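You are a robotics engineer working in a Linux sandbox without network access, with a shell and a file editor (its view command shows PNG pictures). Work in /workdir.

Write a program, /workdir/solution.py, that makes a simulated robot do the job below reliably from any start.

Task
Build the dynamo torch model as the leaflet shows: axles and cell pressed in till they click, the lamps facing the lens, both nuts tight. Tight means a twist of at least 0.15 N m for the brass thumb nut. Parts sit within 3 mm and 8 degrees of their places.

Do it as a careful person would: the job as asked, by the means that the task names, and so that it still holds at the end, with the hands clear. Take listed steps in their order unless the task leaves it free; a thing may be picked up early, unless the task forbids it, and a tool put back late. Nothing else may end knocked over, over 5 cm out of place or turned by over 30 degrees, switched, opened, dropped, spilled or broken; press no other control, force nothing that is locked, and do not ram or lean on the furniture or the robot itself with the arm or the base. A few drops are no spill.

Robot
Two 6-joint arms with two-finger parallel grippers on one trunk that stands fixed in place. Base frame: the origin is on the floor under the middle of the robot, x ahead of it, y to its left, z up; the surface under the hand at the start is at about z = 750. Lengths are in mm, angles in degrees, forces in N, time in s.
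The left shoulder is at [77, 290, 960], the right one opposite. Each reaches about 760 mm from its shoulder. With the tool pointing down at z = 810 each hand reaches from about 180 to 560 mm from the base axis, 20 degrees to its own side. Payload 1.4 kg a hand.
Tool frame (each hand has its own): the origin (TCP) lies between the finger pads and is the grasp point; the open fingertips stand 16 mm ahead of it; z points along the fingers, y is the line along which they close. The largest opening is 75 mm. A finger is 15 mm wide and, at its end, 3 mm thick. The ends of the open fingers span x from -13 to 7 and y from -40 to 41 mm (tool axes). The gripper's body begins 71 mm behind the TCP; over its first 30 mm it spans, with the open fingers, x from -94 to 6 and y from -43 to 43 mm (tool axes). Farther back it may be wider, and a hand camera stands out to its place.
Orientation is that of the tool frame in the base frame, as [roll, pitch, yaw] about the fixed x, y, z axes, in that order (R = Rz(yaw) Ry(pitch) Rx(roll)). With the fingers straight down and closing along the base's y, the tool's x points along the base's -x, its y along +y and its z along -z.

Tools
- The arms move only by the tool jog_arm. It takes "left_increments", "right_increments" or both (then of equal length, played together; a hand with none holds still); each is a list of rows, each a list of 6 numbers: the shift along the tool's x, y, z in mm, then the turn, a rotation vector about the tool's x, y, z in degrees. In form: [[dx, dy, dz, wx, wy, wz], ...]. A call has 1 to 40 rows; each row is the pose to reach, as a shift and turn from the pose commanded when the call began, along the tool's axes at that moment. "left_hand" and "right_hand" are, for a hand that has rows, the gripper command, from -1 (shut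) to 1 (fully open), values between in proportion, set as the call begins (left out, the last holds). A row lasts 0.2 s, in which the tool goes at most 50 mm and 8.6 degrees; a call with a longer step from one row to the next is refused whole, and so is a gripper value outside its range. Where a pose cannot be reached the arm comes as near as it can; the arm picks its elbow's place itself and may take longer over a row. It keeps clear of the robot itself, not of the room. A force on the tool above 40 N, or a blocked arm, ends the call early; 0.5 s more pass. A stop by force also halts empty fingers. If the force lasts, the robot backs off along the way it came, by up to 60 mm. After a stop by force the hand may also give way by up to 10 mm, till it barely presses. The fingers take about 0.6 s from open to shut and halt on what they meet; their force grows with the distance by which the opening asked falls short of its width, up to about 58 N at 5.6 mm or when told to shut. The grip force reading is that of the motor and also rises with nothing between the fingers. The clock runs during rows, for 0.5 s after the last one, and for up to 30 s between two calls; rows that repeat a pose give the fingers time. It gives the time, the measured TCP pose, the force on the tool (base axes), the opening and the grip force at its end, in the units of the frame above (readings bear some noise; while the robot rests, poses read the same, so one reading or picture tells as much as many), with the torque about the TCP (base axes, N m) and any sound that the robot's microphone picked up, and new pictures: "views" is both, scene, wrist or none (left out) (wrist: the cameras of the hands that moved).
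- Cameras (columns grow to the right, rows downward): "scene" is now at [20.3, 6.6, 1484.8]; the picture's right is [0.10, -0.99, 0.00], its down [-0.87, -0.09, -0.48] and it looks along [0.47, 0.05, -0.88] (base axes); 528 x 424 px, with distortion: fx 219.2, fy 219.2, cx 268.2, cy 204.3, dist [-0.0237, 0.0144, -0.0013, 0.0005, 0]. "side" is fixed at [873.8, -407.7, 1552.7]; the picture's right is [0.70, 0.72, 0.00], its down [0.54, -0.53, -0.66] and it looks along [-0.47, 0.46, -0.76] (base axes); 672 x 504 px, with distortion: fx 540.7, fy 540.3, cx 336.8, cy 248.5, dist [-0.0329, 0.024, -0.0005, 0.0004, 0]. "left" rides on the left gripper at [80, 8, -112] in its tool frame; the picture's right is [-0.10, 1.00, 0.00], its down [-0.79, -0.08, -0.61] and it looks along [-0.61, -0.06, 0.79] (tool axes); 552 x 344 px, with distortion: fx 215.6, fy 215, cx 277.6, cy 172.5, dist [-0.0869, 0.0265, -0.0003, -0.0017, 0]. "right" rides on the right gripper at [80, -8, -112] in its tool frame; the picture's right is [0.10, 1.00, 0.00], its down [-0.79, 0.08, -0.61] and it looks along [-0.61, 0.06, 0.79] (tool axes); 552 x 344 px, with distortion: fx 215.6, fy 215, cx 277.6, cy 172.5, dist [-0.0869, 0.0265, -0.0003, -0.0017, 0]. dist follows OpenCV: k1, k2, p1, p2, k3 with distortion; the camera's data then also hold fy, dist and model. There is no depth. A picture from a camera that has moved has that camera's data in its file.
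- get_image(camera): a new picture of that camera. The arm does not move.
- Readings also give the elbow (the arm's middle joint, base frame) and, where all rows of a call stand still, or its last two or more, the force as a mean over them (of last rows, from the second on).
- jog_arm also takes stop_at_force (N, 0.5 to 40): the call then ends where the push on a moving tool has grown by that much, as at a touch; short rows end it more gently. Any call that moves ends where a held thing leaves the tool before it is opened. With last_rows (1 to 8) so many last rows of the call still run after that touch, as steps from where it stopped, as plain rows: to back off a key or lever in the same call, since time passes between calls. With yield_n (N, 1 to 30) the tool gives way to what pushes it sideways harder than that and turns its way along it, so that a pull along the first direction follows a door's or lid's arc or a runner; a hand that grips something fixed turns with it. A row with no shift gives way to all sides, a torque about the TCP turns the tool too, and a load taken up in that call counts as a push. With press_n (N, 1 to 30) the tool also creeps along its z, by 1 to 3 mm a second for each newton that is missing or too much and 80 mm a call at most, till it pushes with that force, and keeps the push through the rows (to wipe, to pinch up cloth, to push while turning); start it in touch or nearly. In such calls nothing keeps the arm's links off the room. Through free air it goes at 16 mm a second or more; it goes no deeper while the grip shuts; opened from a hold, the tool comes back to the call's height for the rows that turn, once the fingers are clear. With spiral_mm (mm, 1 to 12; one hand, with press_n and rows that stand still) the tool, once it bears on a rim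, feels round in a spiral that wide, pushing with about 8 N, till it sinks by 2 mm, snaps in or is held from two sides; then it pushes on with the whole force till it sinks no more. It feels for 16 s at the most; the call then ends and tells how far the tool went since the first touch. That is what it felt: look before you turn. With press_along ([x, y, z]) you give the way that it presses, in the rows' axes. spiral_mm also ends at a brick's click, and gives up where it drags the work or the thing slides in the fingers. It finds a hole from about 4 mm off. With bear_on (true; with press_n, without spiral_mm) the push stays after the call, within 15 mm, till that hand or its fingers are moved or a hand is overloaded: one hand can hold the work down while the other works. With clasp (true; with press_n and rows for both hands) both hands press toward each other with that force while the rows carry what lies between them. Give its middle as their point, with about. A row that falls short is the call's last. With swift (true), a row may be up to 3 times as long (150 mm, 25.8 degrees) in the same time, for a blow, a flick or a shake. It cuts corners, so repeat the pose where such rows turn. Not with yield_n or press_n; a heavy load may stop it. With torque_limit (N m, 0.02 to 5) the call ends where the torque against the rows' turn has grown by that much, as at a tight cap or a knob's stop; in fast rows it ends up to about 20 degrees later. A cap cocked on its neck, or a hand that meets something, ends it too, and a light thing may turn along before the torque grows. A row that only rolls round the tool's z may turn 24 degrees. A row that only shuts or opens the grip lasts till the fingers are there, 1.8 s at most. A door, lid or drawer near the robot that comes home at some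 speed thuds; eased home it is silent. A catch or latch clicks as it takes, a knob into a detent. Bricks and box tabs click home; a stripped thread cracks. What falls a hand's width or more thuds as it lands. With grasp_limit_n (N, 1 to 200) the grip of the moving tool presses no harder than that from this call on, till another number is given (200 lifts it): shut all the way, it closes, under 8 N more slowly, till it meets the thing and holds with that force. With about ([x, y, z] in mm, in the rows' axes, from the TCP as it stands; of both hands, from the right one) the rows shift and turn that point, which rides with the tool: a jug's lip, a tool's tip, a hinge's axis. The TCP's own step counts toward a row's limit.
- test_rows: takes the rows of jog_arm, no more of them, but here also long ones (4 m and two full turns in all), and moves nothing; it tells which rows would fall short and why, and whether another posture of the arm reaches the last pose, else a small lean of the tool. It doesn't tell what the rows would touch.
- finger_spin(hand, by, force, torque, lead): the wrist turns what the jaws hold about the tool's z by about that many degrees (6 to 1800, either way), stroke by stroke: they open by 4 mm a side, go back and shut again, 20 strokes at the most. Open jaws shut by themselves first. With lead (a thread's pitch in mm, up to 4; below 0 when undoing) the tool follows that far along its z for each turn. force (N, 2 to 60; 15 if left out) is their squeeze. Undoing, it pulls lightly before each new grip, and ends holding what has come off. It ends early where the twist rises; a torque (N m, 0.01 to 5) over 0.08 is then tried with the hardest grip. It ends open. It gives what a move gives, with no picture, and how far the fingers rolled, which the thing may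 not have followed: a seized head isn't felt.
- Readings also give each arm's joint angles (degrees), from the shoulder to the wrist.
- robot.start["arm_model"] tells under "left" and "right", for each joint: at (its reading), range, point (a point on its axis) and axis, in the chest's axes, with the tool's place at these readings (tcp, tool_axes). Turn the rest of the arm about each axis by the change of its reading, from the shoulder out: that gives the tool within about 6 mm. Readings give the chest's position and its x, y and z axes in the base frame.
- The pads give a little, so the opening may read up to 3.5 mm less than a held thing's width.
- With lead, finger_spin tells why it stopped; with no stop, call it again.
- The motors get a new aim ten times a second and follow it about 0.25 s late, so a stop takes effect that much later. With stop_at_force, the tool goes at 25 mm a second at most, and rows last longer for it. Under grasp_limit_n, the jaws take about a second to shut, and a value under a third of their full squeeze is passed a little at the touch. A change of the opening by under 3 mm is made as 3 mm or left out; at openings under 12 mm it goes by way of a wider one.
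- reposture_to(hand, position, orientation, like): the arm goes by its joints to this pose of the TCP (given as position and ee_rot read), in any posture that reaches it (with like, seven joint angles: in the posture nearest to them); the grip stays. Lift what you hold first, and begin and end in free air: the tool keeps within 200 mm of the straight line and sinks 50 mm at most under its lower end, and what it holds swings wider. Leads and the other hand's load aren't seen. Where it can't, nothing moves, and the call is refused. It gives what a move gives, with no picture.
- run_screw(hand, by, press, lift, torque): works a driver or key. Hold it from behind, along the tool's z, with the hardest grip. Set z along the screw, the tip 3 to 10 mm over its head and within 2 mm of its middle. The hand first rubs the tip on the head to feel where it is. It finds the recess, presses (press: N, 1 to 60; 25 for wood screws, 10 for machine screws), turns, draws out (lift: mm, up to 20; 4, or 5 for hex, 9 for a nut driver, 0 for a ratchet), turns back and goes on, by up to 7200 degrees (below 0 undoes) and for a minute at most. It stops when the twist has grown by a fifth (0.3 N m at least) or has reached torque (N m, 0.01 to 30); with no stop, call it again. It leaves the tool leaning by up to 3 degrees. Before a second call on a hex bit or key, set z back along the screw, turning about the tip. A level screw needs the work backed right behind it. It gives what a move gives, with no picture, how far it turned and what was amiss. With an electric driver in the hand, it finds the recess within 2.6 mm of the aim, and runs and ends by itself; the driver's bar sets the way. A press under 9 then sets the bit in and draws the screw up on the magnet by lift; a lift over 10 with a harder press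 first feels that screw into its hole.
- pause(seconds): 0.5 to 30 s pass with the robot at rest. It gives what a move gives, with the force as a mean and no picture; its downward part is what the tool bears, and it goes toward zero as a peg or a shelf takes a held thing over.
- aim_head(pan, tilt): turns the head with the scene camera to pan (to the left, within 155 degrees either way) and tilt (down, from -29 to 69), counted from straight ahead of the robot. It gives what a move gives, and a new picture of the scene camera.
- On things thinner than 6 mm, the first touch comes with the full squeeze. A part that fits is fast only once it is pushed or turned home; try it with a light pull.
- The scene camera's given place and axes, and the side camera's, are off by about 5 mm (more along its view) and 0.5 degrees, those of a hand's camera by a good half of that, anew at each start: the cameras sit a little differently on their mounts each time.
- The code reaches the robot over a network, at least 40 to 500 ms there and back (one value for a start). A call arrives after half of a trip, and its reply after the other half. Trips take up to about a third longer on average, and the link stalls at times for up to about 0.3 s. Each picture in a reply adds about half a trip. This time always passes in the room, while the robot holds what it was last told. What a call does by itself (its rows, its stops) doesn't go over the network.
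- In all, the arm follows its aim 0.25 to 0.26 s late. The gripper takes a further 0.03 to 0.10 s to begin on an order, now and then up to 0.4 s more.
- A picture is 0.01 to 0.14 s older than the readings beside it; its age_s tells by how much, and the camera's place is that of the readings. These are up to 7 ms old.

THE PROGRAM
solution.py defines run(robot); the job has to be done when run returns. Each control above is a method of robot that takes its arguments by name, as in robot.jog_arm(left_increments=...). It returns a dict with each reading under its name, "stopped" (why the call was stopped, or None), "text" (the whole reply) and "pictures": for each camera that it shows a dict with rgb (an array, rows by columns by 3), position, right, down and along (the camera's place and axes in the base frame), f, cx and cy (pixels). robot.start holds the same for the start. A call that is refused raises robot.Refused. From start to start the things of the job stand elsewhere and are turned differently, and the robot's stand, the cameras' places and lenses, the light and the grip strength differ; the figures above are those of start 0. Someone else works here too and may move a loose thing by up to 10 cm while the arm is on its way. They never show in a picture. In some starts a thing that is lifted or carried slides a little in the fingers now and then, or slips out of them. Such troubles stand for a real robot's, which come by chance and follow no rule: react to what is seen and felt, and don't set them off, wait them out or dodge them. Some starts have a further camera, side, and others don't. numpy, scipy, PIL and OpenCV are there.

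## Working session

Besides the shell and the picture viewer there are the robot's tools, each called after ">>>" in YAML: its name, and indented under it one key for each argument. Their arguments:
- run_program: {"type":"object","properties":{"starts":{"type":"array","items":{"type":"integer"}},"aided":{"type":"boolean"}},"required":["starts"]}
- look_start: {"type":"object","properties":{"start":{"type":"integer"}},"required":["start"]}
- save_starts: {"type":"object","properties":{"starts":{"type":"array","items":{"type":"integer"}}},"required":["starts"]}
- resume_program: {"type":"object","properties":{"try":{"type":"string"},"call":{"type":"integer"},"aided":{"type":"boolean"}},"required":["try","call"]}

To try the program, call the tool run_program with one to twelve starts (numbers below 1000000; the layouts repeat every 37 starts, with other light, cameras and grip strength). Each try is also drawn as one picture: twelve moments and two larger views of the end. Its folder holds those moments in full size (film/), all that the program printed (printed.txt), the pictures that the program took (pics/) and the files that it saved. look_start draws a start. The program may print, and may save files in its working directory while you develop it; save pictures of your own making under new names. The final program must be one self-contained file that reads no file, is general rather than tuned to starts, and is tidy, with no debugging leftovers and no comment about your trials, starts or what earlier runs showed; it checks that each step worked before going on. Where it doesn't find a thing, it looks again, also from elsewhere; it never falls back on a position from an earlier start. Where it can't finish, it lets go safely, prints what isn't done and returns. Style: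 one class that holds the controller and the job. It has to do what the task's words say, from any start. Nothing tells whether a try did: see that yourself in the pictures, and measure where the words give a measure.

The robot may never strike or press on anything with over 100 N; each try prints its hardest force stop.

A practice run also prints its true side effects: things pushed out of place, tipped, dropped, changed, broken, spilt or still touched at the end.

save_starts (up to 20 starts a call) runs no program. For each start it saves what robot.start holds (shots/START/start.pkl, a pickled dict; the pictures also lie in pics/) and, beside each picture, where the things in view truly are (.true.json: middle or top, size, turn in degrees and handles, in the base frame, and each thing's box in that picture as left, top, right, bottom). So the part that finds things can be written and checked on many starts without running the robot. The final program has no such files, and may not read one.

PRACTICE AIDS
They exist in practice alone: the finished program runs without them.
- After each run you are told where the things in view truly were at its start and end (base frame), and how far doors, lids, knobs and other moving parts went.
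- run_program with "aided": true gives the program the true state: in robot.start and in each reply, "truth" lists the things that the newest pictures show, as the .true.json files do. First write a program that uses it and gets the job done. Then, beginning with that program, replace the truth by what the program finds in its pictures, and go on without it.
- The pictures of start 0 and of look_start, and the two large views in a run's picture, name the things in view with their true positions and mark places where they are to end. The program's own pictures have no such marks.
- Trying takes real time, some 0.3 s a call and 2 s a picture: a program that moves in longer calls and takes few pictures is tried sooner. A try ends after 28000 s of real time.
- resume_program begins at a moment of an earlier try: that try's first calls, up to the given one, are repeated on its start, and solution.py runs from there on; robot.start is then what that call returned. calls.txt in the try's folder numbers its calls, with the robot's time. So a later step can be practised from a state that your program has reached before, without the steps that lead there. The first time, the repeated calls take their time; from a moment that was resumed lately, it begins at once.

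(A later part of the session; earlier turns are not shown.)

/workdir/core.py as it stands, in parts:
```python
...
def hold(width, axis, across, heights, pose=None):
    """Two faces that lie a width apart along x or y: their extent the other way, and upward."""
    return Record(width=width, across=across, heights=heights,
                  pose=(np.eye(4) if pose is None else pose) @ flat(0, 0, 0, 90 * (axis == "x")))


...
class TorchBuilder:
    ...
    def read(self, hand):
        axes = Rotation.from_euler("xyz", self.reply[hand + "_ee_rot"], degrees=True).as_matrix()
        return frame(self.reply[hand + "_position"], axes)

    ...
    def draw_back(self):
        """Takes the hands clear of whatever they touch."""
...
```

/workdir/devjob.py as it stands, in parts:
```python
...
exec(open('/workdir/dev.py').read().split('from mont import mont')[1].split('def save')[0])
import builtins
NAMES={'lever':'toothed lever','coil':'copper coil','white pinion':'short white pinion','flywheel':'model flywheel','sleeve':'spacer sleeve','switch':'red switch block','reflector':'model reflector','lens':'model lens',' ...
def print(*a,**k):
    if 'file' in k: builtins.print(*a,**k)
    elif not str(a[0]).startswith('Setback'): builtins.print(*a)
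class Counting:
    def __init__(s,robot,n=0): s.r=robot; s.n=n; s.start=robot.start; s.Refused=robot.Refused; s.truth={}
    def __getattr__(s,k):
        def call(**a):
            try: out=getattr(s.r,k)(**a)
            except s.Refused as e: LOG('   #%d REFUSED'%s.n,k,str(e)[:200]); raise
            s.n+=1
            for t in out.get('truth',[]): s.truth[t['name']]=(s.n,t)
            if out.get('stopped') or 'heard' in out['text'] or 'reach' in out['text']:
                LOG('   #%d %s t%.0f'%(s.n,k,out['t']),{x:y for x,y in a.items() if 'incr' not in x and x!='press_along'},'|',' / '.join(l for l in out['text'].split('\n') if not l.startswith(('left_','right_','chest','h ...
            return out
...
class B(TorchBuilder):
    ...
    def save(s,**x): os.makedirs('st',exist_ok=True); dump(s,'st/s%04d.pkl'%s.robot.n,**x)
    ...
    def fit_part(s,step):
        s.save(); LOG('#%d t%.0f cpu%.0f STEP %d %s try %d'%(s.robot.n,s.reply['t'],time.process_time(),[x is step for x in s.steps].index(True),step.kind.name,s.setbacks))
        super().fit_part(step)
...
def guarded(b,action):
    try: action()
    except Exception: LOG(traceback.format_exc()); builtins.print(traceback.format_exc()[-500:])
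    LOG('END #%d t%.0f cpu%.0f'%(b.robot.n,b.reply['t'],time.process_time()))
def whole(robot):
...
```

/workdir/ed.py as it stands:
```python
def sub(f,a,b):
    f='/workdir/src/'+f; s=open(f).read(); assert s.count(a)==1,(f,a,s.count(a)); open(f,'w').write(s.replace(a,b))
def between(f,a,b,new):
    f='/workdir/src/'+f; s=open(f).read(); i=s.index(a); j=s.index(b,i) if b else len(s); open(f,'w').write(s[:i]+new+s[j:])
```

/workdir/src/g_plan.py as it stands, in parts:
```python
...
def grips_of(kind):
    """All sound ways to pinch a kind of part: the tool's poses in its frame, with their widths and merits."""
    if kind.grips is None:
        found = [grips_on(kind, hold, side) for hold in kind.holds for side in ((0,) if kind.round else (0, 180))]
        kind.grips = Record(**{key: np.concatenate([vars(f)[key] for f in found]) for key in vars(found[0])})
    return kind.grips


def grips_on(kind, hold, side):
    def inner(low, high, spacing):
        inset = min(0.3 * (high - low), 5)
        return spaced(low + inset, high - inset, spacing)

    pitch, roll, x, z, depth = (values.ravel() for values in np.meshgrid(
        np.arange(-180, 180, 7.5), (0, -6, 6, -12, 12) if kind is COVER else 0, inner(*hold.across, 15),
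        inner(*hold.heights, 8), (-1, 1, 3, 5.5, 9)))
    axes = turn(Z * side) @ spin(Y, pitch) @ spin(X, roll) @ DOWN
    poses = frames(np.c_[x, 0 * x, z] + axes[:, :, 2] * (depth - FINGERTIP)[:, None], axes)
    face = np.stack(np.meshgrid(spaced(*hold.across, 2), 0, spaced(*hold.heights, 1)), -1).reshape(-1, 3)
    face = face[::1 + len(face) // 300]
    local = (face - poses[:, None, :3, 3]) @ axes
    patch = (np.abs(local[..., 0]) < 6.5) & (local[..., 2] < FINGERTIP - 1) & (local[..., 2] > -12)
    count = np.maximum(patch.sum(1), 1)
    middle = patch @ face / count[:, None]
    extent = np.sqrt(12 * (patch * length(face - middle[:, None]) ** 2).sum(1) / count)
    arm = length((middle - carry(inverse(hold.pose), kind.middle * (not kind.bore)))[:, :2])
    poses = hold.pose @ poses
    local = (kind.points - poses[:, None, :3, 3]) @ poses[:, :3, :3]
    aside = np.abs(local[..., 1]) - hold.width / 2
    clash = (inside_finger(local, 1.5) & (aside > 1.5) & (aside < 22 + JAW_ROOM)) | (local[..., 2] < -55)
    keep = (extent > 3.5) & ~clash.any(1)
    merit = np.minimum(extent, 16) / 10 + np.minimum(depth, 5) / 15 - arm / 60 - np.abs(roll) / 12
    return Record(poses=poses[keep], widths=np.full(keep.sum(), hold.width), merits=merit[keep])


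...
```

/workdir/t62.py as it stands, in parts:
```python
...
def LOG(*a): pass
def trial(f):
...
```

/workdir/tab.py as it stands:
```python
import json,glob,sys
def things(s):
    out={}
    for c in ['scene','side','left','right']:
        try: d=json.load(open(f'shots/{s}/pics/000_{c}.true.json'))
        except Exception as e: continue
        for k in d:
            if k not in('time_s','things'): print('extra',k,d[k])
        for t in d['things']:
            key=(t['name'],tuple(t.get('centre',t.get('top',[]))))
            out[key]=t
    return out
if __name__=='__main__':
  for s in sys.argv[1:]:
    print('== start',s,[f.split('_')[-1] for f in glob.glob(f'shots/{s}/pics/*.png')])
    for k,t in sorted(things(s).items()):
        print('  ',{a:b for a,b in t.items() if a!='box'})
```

```bash
cd /workdir && cat src/j_job.py
```

```text
    # ------------------------------------------------------------ planning moves

    def rate(self, kind, pose, lift, care=1.0):
        """For each hand and each grip on a part in a pose: its merit, and the variant of the pose that it takes."""
        variants, daring = variants_of(kind, pose), min(self.setbacks, 4)
        merits = np.array([rate_grips(arm, self.maps, kind, variants, lift, care, 0.6 * daring) for arm in self.arms.values()])
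        for size in ((2, len(variants), 1), (2, 1, merits.shape[2])):
            merits += self.dice.normal(size=size) * daring / 8
        return Record(pose=pose, merits=merits.max(1), variants=variants, choices=merits.argmax(1))

    def held(self, part):
        """The rating of a part that is in a hand: only that grip will do."""
        start = self.rate(part.kind, part.pose, 50)
        start.merits[:] = -np.inf
        start.merits[HANDS.index(part.hand), part.way.index] = 2
        return start

    def resting_place(self, kind):
        """A random pose in which a part could be set down on a free patch of the board, if there is room for it."""
        axes = turn(Z * self.dice.uniform(0, 360)) @ self.dice.choice(kind.rests)
        offsets = (kind.points - kind.middle) @ axes.T
        spots = make_grid((7, 0), (150, 360), 10).reshape(-1, 3) - offsets[:, 2].min() * Z
        spots = carry(self.board, spots[(np.abs(spots[:, :2] - (7, 0)) + 0.6 * kind.radius < (160, 368)).all(1)])
        handy = np.min([np.abs(length((spots - arm.chain.points[0])[:, :2]) - 330) for arm in self.arms.values()], 0) < 130
        free = (height_at(self.maps, spots[:, None] + offsets, 8 if kind.radius > 40 else 16) < BOARD_TOP + 1).all(1)
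        return frame(self.dice.choice(spots[handy & free]) - axes @ kind.middle, axes) if (handy & free).any() else None

    def stations(self, part, start, seat, direct):
        """The resting places on the least risky way from a start to the seat; none where the direct move is best."""
        kind, poses, rests, best = part.kind, part.stations, [], []
        for batch in range(12):
            if risk(direct) < 2.7 or np.isinf(start.merits).all():
                break
            poses = poses + [self.resting_place(kind) for _ in range(20)]
            rests, poses = rests + [self.rate(kind, pose, 40) for pose in poses if pose is not None], []
            total, best = safest_way(kind, start, rests, seat, direct)
            if total < 4.5 + 1.5 * batch:
                break
        return best

    def plan(self, step):
        """The next move that brings a part to a step's seat, or to where it can be taken in a better way."""
        kind, options = step.kind, []
        parts = [part for part in self.parts if part.kind is kind and part.step is None]
        for part in [part for part in parts if part.hand] or parts:
            self.map_room(part)
            start = self.held(part) if part.hand else self.rate(kind, part.pose, 50)
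            seat = self.rate(kind, self.case @ step.seat, step.travel + 15, 2.2)
            if np.isinf(start.merits).all() and self.setbacks > 1 and kind.round and kind.radius < 20:
                start = self.rate(kind, frame(carry(part.pose, kind.middle) - kind.middle), 50)
                part.level = part.certain = False
            doubt = 3 * (not part.level) + 3 * (part.failures > 1) + 9 * (not part.certain)
            options.append((link(kind, start, seat).merit - doubt, part, start, seat))
        for direct, part, start, seat in sorted(options, key=lambda option: -option[0]):
            self.map_room(part)
            rests = self.stations(part, start, seat, direct)
            way = link(kind, start, (rests + [seat])[0])
            way.part, way.seats, part.stations = part, not rests, [rest.pose for rest in rests[1:]]
            self.note("plan", way=way, direct=direct, rests=rests)
            if way.merit > -np.inf:
                return way
        for part in parts:
            part.checked = bool(part.hand)
        raise Setback(f"no way to move the {kind.name}")

    # ------------------------------------------------------------ taking and leaving parts

    def sight(self, part, view):
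        """How far a part has to be moved to fit one picture."""
        kind, around = part.kind, self.around(part)
        offsets = make_grid((0, 0), (12, 12), 1.5).reshape(-1, 3)
        scores = scan([view], kind.shape, part.pose, offsets, around, 1.5) - 0.008 * length(offsets)
        pose = shifted(part.pose, offsets[scores.argmax()])
        fit = refine([view], kind, pose, around, (3, 3, 0.01, 0.01, 0.01, 0.3 if kind.radius < 50 else 2), (3, 2, 2, 2))
        self.note("sight", part=part, fit=fit, view=view, around=around)
        if fit.merit < 0.4:
            raise Setback(f"the {kind.name} is no longer where it was")
        return fit.pose @ inverse(part.pose)

    def pick(self, way):
        """Takes a part and lifts it; by the robot's stand, which overhangs the table, the hand moves at a slant."""
        hand, part, grips = way.hand, way.part, grips_of(way.part.kind)
        part.width, part.checked, grip = grips.widths[way.index], False, grips.poses[way.index]
        self.map_room()
        self.make_way(hand)
        self.set_jaws(hand, part.width + JAW_ROOM)
        tips, points = carry(way.start @ grip, hand_points(part.width)[0]), carry(part.pose, part.kind.points)
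        height = points[:, 2].max() - tips[:, 2].min() + 18
        up = Z + 0.7 * X * (height_at(self.maps, np.vstack([tips, points]), 6).max() > STAND.high[2] - 8)
        self.travel(hand, shifted(way.start @ grip, height * up))
        part.pose = self.sight(part, self.look(hand)) @ way.start
        tool = part.pose @ grip
        self.glide(hand, shifted(tool, (height - 12) * up))
        self.settle(hand, shifted(tool, (height - 12) * up), 1.2, 5)
        self.glide(hand, tool, stop_at_force=25)
        self.settle(hand, tool)
        slip = gap(inverse(self.tool(hand)) @ part.pose, inverse(grip)) * (1, 0, 1, 0, 1, 0)
        self.set_jaws(hand, 0)
        self.note("closed", way=way)
        if not -4 < self.opening(hand) - part.width < 2:
            self.set_jaws(hand, part.width + JAW_ROOM)
            self.rise(hand, 25, up)
            raise Setback(f"the {part.kind.name} was not caught")
        self.arms[hand].part, part.hand, part.way, part.grip = part, hand, way, nudge(inverse(grip), slip)
        part.checked, part.failures = True, 0
        self.map_room()
        self.rise(hand, 25, up)

    def check_grip(self, hand, view):
        """Measures how the part sits in the fingers, in which it may have slid."""
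        part, tool = self.arms[hand].part, self.tool(hand)
        pinch, axes = tool @ frame((0, 0, 10)), np.kron(np.eye(2), tool[:3, :3])
        shape, view.solids = rebased(part.kind.shape, inverse(pinch) @ tool @ part.grip), []

        def fit_within(play, spans, drop=0):
            spread = axes @ np.diag(np.square(play)) @ axes.T
            spread[5, 5] += 2 * (part.kind is LAMP_BOARD or part.kind is LENS)
            return fit_shape([view], shape, shifted(pinch, -drop * Z), spread, self.solids(), spans, pinch)

        fit = fit_within((1.5, 0.5, 0.3, 0.3, 0.5 if part.level else 4, 0.5), (5, 3, 2, 2))
        slid = max((fit_within((3, 0.5, 3, 0.3, 5, 0.5), (8, 5, 3, 2, 2), drop) for drop in (0, 6)), key=lambda f: f.share)
        self.note("grip", fit=fit, slid=slid, view=view, shape=shape, pinch=pinch)
        if slid.share > fit.share + 0.2:
            fit = slid
        part.grip = inverse(tool) @ fit.pose @ inverse(pinch) @ tool @ part.grip
        view.solids = placed(part.kind.shape, tool @ part.grip)

    def release(self, hand, pose):
        """Lets go of the held part, which rests in a pose, and draws the hand up."""
        arm, part = self.arms[hand], self.arms[hand].part
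        self.ease(hand)
        part.pose, part.hand, part.failures, arm.part = pose, None, 0, None
        self.set_jaws(hand, part.width + JAW_ROOM - 2)
        self.map_room()
        self.rise(hand, 45)

    def set_down(self, way):
        """Stands the held part on the board."""
        hand, part = way.hand, way.part
        self.travel(hand, shifted(way.end @ inverse(part.grip), 20 * Z))
        self.check_grip(hand, self.look(hand))
        if self.sink(hand, way.end, 12)[2] > 10:
            raise Setback(f"the {part.kind.name} could not be set down")
        part.checked = False
        self.release(hand, way.end)

    # ------------------------------------------------------------ feeling a part into its seat

    def offset(self, hand, seat):
        """How far the held part is from a seat."""
        return gap(self.tool(hand) @ self.arms[hand].part.grip, seat)

    def steer(self, hand, step):
        """Nudges the held part."""
        tool, grip = self.tool(hand), self.arms[hand].part.grip
        self.move_by(hand, gap(nudge(tool @ grip, step) @ inverse(grip), tool), 2)

    def sink(self, hand, goal, depth=3):
        """Lowers the held part to a depth under a pose, or till it lands lightly; returns how far off it is."""
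        arm, after = self.arms[hand], self.offset(hand, goal)
        while after[2] > -depth:
            before, free = after, arm.strain[2] > -4
            way = np.clip(before[2] - 7, 2, 6 if free else 2.5)
            self.steer(hand, -way * UP_WAY - 0.7 * free * before * SIDE_WAYS)
            after = self.offset(hand, goal)
            if before[2] - after[2] > 0.6 * way and after[2] > 1:
                arm.strain = np.zeros(6)
            elif before[2] - after[2] < 0.5 and arm.strain[2] < (-4 if after[2] < 2 else -9):
                self.note("landed", offset=after, force=self.reply[hand + "_wrist_force"], strain=arm.strain)
                break
        return after

    def slide(self, hand, seat):
        """Pushes the held part down its guide, giving way sideways, till it stops; returns how far off its seat it is."""
        arm, after = self.arms[hand], self.offset(hand, seat)
        while after[2] > -7:
            before = after
            way = np.clip(before[2] / 2, 2.5, 6 if arm.strain[2] > -3 else 2.5)
            self.steer(hand, -way * UP_WAY - 0.4 * np.r_[arm.strain[:2], 0, before[3:]])
            after = self.offset(hand, seat)
            if before[2] - after[2] < 0.5 and arm.strain[2] < (-5.5 if after[2] < 2 else -7):
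                break
        self.note("slid", offset=after, force=self.reply[hand + "_wrist_force"], strain=arm.strain)
        return after

    def wiggle(self, hand, twist):
        """Lifts the held part off a ledge and lets it down again slowly, swinging it from side to side."""
        self.ease(hand, 6)
        tool, grip = self.tool(hand), self.arms[hand].part.grip
        swings = [swing * np.r_[way, 0, 0, 0, twist] for way in arc(4.5, 0, 400, 9) for swing in (1, 1, -1, -1)]
        steps = np.array(swings + [np.zeros(6)]) - np.outer(np.linspace(0, 8, 37), UP_WAY)
        poses = [nudge(tool @ grip, step) @ inverse(grip) for step in steps]
        self.send(hand, forward(self.arms[hand].chain, self.motors_for(hand, poses))[0])

    def correct_grip(self, hand, height):
        """The held part has landed higher than it should: the camera took it for nearer than it is."""
        arm, tool = self.arms[hand], self.tool(hand)
        sight = unit((tool @ arm.part.grip)[:3, 3] - (tool @ arm.mount)[:3, 3])
        shift = -height * (sight * sight[2] + 0.1 * Z) / (sight[2] ** 2 + 0.1)
        arm.part.grip = inverse(tool) @ shifted(tool @ arm.part.grip, shift)

    def feel_round(self, hand):
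        """Rubs the held part round in a spiral; tells whether it has sunk into a hole."""
        self.send(hand, [self.read(hand)] * 5, press_n=9, spiral_mm=5, press_along=(-self.tool(hand)[2, :3]).tolist())
        return "sank" in (self.reply["stopped"] or "")

    def misses(self, hand, step):
        """A cloud of the errors that the held part's place may have; they are greatest along the camera's sight."""
        arm, tool = self.arms[hand], self.tool(hand)
        sight = unit((tool @ arm.part.grip)[:3, 3] - (tool @ arm.mount)[:3, 3]) * (1, 1, 0)
        guesses = GUESSES * (1, 1, 0, 0, 0, step.span > 0) * (0.85 + arm.part.failures / 4)
        guesses[:, :3] += np.outer(guesses[:, :3] @ sight, sight)
        return guesses

    def engage(self, hand, seat, lean, step):
        """Feels for the way in: where the held part lands on the rim, it is lifted and tried at the likeliest place."""
        rim, scale = shifted(seat, lean + step.travel * Z), np.array([1, 1, 0, 0, 0, np.radians(step.span)])
        guesses = self.misses(hand, step)
        chance, catches = np.ones(len(guesses)), np.exp(-length(guesses[:, None] - guesses) ** 4)
        for count in range(9):
            aim = guesses[np.argmax(catches @ chance)] / np.maximum(scale, 1e-6)
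            height = self.sink(hand, nudge(rim, aim))[2]
            self.note("peck", offset=self.offset(hand, rim), aim=aim)
            if height < -2.5 or step.kind is AXLE and count % 2 and self.feel_round(hand):
                self.note("engaged", offset=self.offset(hand, rim), count=count)
                height = self.slide(hand, seat)[2] - step.travel
                if height < -min(7, 0.55 * step.travel) or step.click:
                    return True
            if height > 9:
                break
            self.correct_grip(hand, height / (count + 1))
            chance *= 1 - 0.8 * np.exp(-length(guesses - self.offset(hand, rim) * scale) ** 4)
            self.ease(hand, 11)
        return False

    def click_in(self, hand, seat):
        """Pushes the held part down, ever harder, till it clicks, and leaves it upright."""
        seat = shifted(seat, 0.7 * self.offset(hand, seat)[:3] * (1, 1, 0))
        for _ in range(16):
            if self.clicked or self.reply[hand + "_wrist_force"][2] > 33:
                break
            self.steer(hand, -3 * UP_WAY - 0.3 * self.offset(hand, seat) * SIDE_WAYS)
        self.note("landed", offset=self.offset(hand, seat), force=self.reply[hand + "_wrist_force"], strain=self.arms[hand].strain)
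        self.ease(hand, -2)
        for _ in range(2):
            self.steer(hand, -0.7 * self.offset(hand, seat) * SIDE_WAYS)
        return self.clicked

    def push_home(self, hand, seat, step):
        """Brings an engaged part to the end of its travel, past ledges and stop pins; tells whether it got there."""
        if step.click:
            return self.click_in(hand, seat)
        for _ in range(5):
            if self.offset(hand, seat)[2] > 3:
                self.wiggle(hand, 5 * (step.kind is LEVER))
                self.slide(hand, seat)
        return -6.5 < self.offset(hand, seat)[2] <= 3

    def check_lean(self, hand, axle):
        """Measures how an axle leans, as it can rock in its socket; returns the shift of its top."""
        views = []
        for _ in range(2):
            view = self.look_at(hand, carry(axle.pose, 54 * Z), 185, views, around=self.around(axle))
            if view is not None:
                before = self.case
                self.check_case(view)
                for earlier in views:
                    move_view(earlier, self.case @ inverse(before))
                views.append(view)
        upright, around = self.case @ axle.step.seat, self.around(axle)
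        offsets = make_grid((0, 0), (10, 10), 1).reshape(-1, 3)
        scores = scan(views, AXLE_END, upright, offsets, around, 1.3) - 0.012 * length(offsets)
        guess = nudge(upright, np.r_[0, 0, 0, np.degrees(np.cross(Z, offsets[scores.argmax()]) / 50)])
        fit = fit_shape(views, AXLE.shape, guess, (0.3, 0.3, 0.01, 2, 2, 0.01), around, (2, 2, 2))
        self.note("lean", fit=fit, views=views, around=around, axle=axle)
        axle.pose = fit.pose
        return (carry(axle.pose, 54 * Z) - carry(upright, 54 * Z)) * (1, 1, 0)

    def insert(self, way, step):
        """Brings the held part over its seat, feels it in and lets go of it."""
        hand, part, place = way.hand, way.part, inverse(self.case) @ way.end
        axles = [other.part for other in self.steps if other.kind is AXLE and other.done
                 and length(gap(other.seat, step.seat)[:2]) < 1]
        lean = sum(self.check_lean(hand, axle) for axle in axles) + 0 * Z
        self.travel(hand, shifted(self.case @ place @ inverse(part.grip), (step.travel + 12) * Z))
        view = self.look(hand)
        self.check_grip(hand, view)
        self.check_case(view)
        seat, self.clicked = self.case @ place, False
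        part.failures += 0.4
        if not (self.engage(hand, seat, lean, step) and self.push_home(hand, seat, step)):
            self.ease(hand)
            self.rise(hand, step.travel + 15 - self.offset(hand, seat)[2])
            raise Setback(f"the {part.kind.name} did not go in")
        self.note("pressed", miss=self.offset(hand, seat))
        for axle in axles:
            axle.pose = self.case @ axle.step.seat
        part.step, step.part = step, part
        self.release(hand, seat)

    def check_seated(self, step):
        """Looks whether a part that was let go sits in its place; one that is seen elsewhere is loose again."""
        part, kind, views = step.part, step.kind, []
        hand, spread = part.way.hand, (0.5, 0.5, 6, 1, 1, 2) if kind is not AXLE else (0.5, 0.5, 4, 3, 3, 2)
        for count in (0, 3):
            for view in self.close_ups(hand, kind, part.pose, self.around(part), count) or [self.look(hand)]:
                before = self.case
                self.check_case(view)
                for earlier in views:
                    move_view(earlier, self.case @ inverse(before))
                views.append(view)
            fit = refine(views, kind, part.pose, self.around(part), spread)
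            self.note("verify", part=part, fit=fit, view=views[-1], around=self.around(part))
            if fit.merit > 0.55 and abs(gap(fit.pose, part.pose)[2]) < 2.5:
                return
        seat, part.step, step.part = part.pose, None, None
        if fit.merit > 0.55 and gap(fit.pose, seat)[2] > 3:
            part.pose = fit.pose
            raise Setback(f"the {kind.name} is not down in its seat")
        self.lose(part)
        self.locate(views)
        if part.pose is not None and length((carry(part.pose, kind.middle) - carry(seat, kind.middle))[:2]) > 5:
            raise Setback(f"the {kind.name} has left its seat")
        part.pose, part.step, part.checked, step.part = seat, step, True, part
        self.map_room()

    # ------------------------------------------------------------ tightening the nuts

    def plan_strokes(self, axis):
        """The hand and its poses, from the start of a stroke to its end, for turning a nut as far as can be at a time."""
        plans = []
        for hand, arm in self.arms.items():
            for pitch in (0, 8, -8, 16, -16, 24, -24, 32):
                grip = frame(11 * Z, turn(Y * pitch) @ DOWN) @ frame((0, 0, 3 - FINGERTIP))
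                poses = axis @ frames(np.zeros(3), spin(Z, np.arange(0, -720, -5.0))) @ grip
                free = np.minimum(*(joint_room(arm.chain, arm.errors, shifted(poses[:72], z * Z)) for z in (0, 30))) > 4
                free &= clearance(self.maps, arm.chain, poses[:72], hand_points(40), TIGHT) > 0
                first, count = longest_run(free)
                plans.append((min(count, 26) + count / 20 - abs(pitch) / 2 - 99 * (count < 8), hand, poses[first:first + count]))
        merit, hand, poses = max(plans, key=lambda plan: plan[0])
        if merit < -50:
            raise Setback("the nut is out of reach")
        return hand, poses

    def swing(self, hand, poses, **options):
        arm = self.arms[hand]
        self.follow(hand, motor_angles(arm.chain, arm.errors, poses), **options)

    def twist(self, hand, axis):
        """The torque with which the hand turns clockwise about an upright axis."""
        lever = (self.tool(hand)[:3, 3] - axis[:3, 3]) / 1000
        return self.reply[hand + "_ft_torque"][2] + np.cross(lever, self.reply[hand + "_wrist_force"])[2]

    def wind_up(self, hand, axis):
        """Turns a nut that has come down on the cover on in small steps; returns the greatest twist that it held."""
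        twists = [0.0, 0.0]
        while len(twists) < 22 and min(twists[-2:]) < AIMED_TWIST:
            tool = self.tool(hand)
            self.move_by(hand, gap(nudge(tool, -2 * ROUND_WAY, axis[:3, 3]), tool), 3)
            twists.append(self.twist(hand, axis))
        self.note("twists", twists=twists)
        self.ease(hand)
        return np.minimum(twists[1:], twists[:-1]).max()

    def tighten(self, step):
        """Screws a nut down, stroke by stroke, till it holds the twist."""
        part, place = step.part, shifted(step.seat, -THREAD * Z)
        self.map_room(part)
        hand, poses = self.plan_strokes(self.case @ place)
        poses = inverse(self.case) @ poses
        self.map_room()
        self.make_way(hand)
        self.set_jaws(hand, 38)
        self.travel(hand, shifted(self.case @ poses[0], 30 * Z))
        self.check_case(self.look(hand))
        axis, poses, turned, down, twist = self.case @ place, self.case @ poses, 0, False, 0.0
        self.glide(hand, poses[0], stop_at_force=25)
        while twist < TIGHT_TWIST and turned < 4500:
            self.settle(hand, poses[0], 1.2, 1.5, 4)
            self.set_jaws(hand, 0)
            if not 20 < self.opening(hand) < 27:
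                self.set_jaws(hand, 38)
                raise Setback("the nut was not caught")
            if down:
                twist, down, turned = self.wind_up(hand, axis), False, turned + 300
            else:
                self.swing(hand, shifted(poses, -2 * Z), torque_limit=0.25)
                down, turned = bool(self.reply["stopped"]), turned + 5 * len(poses)
            self.set_jaws(hand, 38)
            if twist < TIGHT_TWIST:
                self.swing(hand, poses[length(turn_of(inverse(self.tool(hand)) @ poses)).argmin()::-1])
        part.pose = axis
        self.rise(hand, 45)
        view = self.look(hand)
        self.check_case(view)
        fit = refine([view], NUT, part.pose, self.around(part), (0.2, 0.2, 4, 0.1, 0.1, 1))
        self.note("verify", part=part, fit=fit, view=view, around=self.around(part))
        if twist < TIGHT_TWIST or fit.merit > 0.55 and gap(fit.pose, part.pose)[2] > 2.5:
            raise Setback("the nut is not tight")
```

```bash
cd /workdir && python - <<'E'
from ed import *
sub('g_plan.py','''        found = [grips_on(kind, hold, side) for hold in kind.holds for side in ((0,) if kind.round else (0, 180))]
''','''        found = [grips_on(kind, hold, side, pitch) for hold in kind.holds for side in (0, 180)[:2 - kind.round]
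                 for pitch in np.arange(-180, 180, 7.5)]
''')
sub('g_plan.py','def grips_on(kind, hold, side):','def grips_on(kind, hold, side, pitch):')
sub('g_plan.py','''    pitch, roll, x, z, depth = (values.ravel() for values in np.meshgrid(
        np.arange(-180, 180, 7.5), (0, -6, 6, -12, 12) if kind is COVER else 0, inner(*hold.across, 15),
        inner(*hold.heights, 8), (-1, 1, 3, 5.5, 9)))
''','''    roll, x, z, depth = (values.ravel() for values in np.meshgrid(
        (0, -6, 6, -12, 12) if kind is COVER else 0, inner(*hold.across, 15), inner(*hold.heights, 8), (-1, 1, 3, 5.5, 9)))
''')
E
cat t62.py; cat t40.py; free -m
```

```text
import os; os.environ['OPENBLAS_NUM_THREADS']='1'
exec(open('/workdir/devjob.py').read())
def LOG(*a): pass
def trial(f):
    b=load(B,f); b.robot=Record(n=0); [setattr(p,'certain',True) for p in b.parts]; line='%s missing %s: '%(f.split('/')[1],[p.kind.name for p in b.missing()]); t=time.process_time()
    for step in b.steps:
        if b.missing(step.kind): continue
        out=[]; w=None
        for b.setbacks in range(5):
            try:
                for leg in range(6):
                    w=b.plan(step); G=grips_of(step.kind).poses[w.index]; out.append('%s%.1f(%.0f>%.0f)'%(w.hand[0],w.merit,angle_between((w.start@G)[:3,2],-Z),angle_between((w.end@G)[:3,2],-Z)))
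                    if w.seats: break
                    w.part.pose=w.end; w.part.level=w.part.certain=True
                break
            except Setback as e: out.append('X'); w=None
        if w is None: w=Record(part=[p for p in b.parts if p.kind is step.kind and p.step is None][0],merit=-9)
        if len(out)>1 or w.merit<3: line+=' | %s %s'%(step.kind.name,' '.join(out))
        w.part.pose=b.case@step.seat; w.part.step=step; step.part=w.part
    builtins.print(line,'%.0fs'%(time.process_time()-t),flush=True)
if __name__=='__main__':
    for st in sys.argv[1:]: trial(f'runs/016_start{st}/stock.pkl' if st.isdigit() else st)
import os; os.environ['OPENBLAS_NUM_THREADS']='1'
from dev import *
exec(open('devrun.py').read())
from tab import things
NAMES={'lever':'toothed lever','coil':'copper coil','white pinion':'short white pinion','flywheel':'model flywheel','sleeve':'spacer sleeve','switch':'red switch block','reflector':'model reflector','lens':'model lens','cover':'clear cover','axle':'steel axle'}
def truth(b,st):
    T=things(st%37); tc=[t for k,t in T.items() if 'case' in k[0]][0]; W=b.case@inverse(flat(*tc['centre'][:2],760,tc['yaw']))
    return [(k[0],carry(W,k[1]),t) for k,t in T.items()]
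class B(TorchBuilder):
    def inspect(s,kind,pose,part=None):
        m=carry(pose,kind.middle); return measure(nearest_views(s.views,m,3),kind,pose,near(s.solids(part),m,120),s.ground())
    def note(s,what,**f):
        if what=='holder': s.line+=' %s %.2f'%(f['kind'].name[:2],f['fit'].merit)
        if what=='found':
            F=f['fits']; k=f['kind']
            if not F: s.line+=' %s NONE;'%k.name; return
            m=carry(F[0].pose,k.middle); e=[length(m-p) for n,p,_ in s.T if n==NAMES.get(k.name,k.name)]
            s.line+=' %s %.2f%s%s t%.0f;'%(k.name[:3],F[0].merit,'/%.2f'%F[1].merit if len(F)>1 else '','' if not e or min(e)<3.5 else ' E%.0f'%min(e),np.degrees(np.arccos(np.clip(F[0].pose[2,2],-1,1))))+(' L%.1f;'%F[0].lead if k.marks else '')
if __name__=='__main__':
  for st in map(int,sys.argv[1:]):
    t=time.process_time(); b=load(B,f'runs/016_start{st}/state.pkl'); b.line=''; b.T=truth(b,st); b.take_stock(b.views)
    print(st,b.line,'%.0fs'%(time.process_time()-t),flush=True)
    dump(b,f'runs/016_start{st}/stock.pkl',views=[slim(v) for v in b.views])
               total        used        free      shared  buff/cache   available
Mem:            3984         344        3450          13         419        3640
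Swap:              0           0           0
```

```bash
cd /workdir && cat > t65.py <<'E'
exec(open('/workdir/t62.py').read().split("if __name__")[0])
import resource
print('import',resource.getrusage(0).ru_maxrss/1000)
trial('runs/016_start32/stock.pkl'); print(resource.getrusage(0).ru_maxrss/1000)
E
python t65.py
python - <<'E'
s=open('/workdir/devjob.py').read()
s=s.replace('''        def call(**a):
''','''        def call(**a):
            if time.time()>s.until: raise KeyboardInterrupt('wall cap')
''')
s=s.replace("s.Refused=robot.Refused; s.truth={}","s.Refused=robot.Refused; s.truth={}; s.until=time.time()+60*CAP")
s=s.replace("import builtins\n","import builtins,resource\nCAP=115\n",1)
s=s.replace("    except Exception: LOG(traceback.format_exc()); builtins.print(traceback.format_exc()[-500:])\n    LOG('END #%d t%.0f cpu%.0f'%(b.robot.n,b.reply['t'],time.process_time()))",
"    except (Exception,KeyboardInterrupt): LOG(traceback.format_exc()); builtins.print(traceback.format_exc()[-200:])\n    LOG('END #%d t%.0f cpu%.0f rss%.0f'%(b.robot.n,b.reply['t'],time.process_time(),resource.getrusage(0).ru_maxrss/1000))")
s=s.replace("LOG('#%d t%.0f cpu%.0f STEP %d %s try %d'%(s.robot.n,s.reply['t'],time.process_time(),","LOG(time.strftime('%H:%M'),'#%d t%.0f cpu%.0f STEP %d %s try %d'%(s.robot.n,s.reply['t'],time.process_time(),")
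s+='''
NEEDS={3:[1],4:[0],5:[2],6:[3],7:[4],8:[6],16:[14,15],17:[16],18:[16]}
def tolerant(b,tries=6,skip=()):
    def attempt(action,*a):
        for b.setbacks in range(tries):
            try:
                if b.setbacks: b.draw_back()
                action(*a); return True
            except (Setback,b.robot.Refused) as e: LOG('#%d SETBACK'%b.robot.n,e)
            except Exception: LOG('#%d SETBACK BUG'%b.robot.n,traceback.format_exc()); return False
    def job():
        if b.case is not None or attempt(b.prepare):
            for k,step in enumerate(b.steps):
                if k in skip or step.done or not all(b.steps[j].done for j in NEEDS.get(k,())): continue
                if not attempt(b.fit_part,step):
                    LOG('#%d GAVE UP'%b.robot.n,k,step.kind.name); b.save(); attempt(b.draw_back); attempt(b.clear_hands)
        attempt(b.clear_hands); b.save()
    guarded(b,job); builtins.print('undone',[k for k,s in enumerate(b.steps) if not s.done])
'''
open('/workdir/devjob.py','w').write(s)
E
sed -n 1,30p devjob.py | cut -c1-200; ls runs/043_start2 | head -20; du -sh runs/043_start2 runs; df -h /workdir | tail -1
```

```text
import 97.24
016_start32 missing []:  | black pinion l2.4(45>45) l6.5(0>0) | lever l5.3(1>0) l5.0(0>0) | flywheel l2.3(18>38) l5.3(0>0) | white pinion r5.8(8>8) l2.0(52>38) l5.4(0>0) | cell r6.1(2>0) r2.2(52>38) l5.6(8>8) | sleeve r6.5(1>0) l6.5(0>0) | sleeve r1.9(37>52) r6.3(7>8) | nut r5.7(0>0) l5.7(0>0) 40s
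196.356
exec(open('/workdir/devrun.py').read())
exec(open('/workdir/dev.py').read().split('from mont import mont')[1].split('def save')[0])
import builtins,resource
CAP=115
NAMES={'lever':'toothed lever','coil':'copper coil','white pinion':'short white pinion','flywheel':'model flywheel','sleeve':'spacer sleeve','switch':'red switch block','reflector':'model reflector','
def print(*a,**k):
    if 'file' in k: builtins.print(*a,**k)
    elif not str(a[0]).startswith('Setback'): builtins.print(*a)
class Counting:
    def __init__(s,robot,n=0): s.r=robot; s.n=n; s.start=robot.start; s.Refused=robot.Refused; s.truth={}; s.until=time.time()+60*CAP
    def __getattr__(s,k):
        def call(**a):
            if time.time()>s.until: raise KeyboardInterrupt('wall cap')
            try: out=getattr(s.r,k)(**a)
            except s.Refused as e: LOG('   #%d REFUSED'%s.n,k,str(e)[:200]); raise
            s.n+=1
            for t in out.get('truth',[]): s.truth[t['name']]=(s.n,t)
            if out.get('stopped') or 'heard' in out['text'] or 'reach' in out['text']:
                LOG('   #%d %s t%.0f'%(s.n,k,out['t']),{x:y for x,y in a.items() if 'incr' not in x and x!='press_along'},'|',' / '.join(l for l in out['text'].split('\n') if not l.startswith(('left_'
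            return out
        return call
class B(TorchBuilder):
    last_landing=None
    def shot(s,name,view,items,p,r=70):
        rr=max(8,int(r*215/length(view.pose[:3,3]-p)))
        try: im=draw(view,items,120/rr,around_pt(view,p,rr))
        except Exception: return
        cv2.putText(im,'%d %s'%(s.robot.n,name),(2,12),0,.45,(0,0,255)); os.makedirs('dbg',exist_ok=True); cv2.imwrite('dbg/%04d_%s.jpg'%(s.robot.n,name.replace(' ','_')),im)
    def save(s,**x): os.makedirs('st',exist_ok=True); dump(s,'st/s%04d.pkl'%s.robot.n,**x)
    def take_stock(s,views):
calls.txt
dbg
film
film.png
log.txt
pics
printed.txt
solution.py
st
108M	runs/043_start2
2.6G	runs
/dev/vda        252G  4.3G   77G   6% /
```

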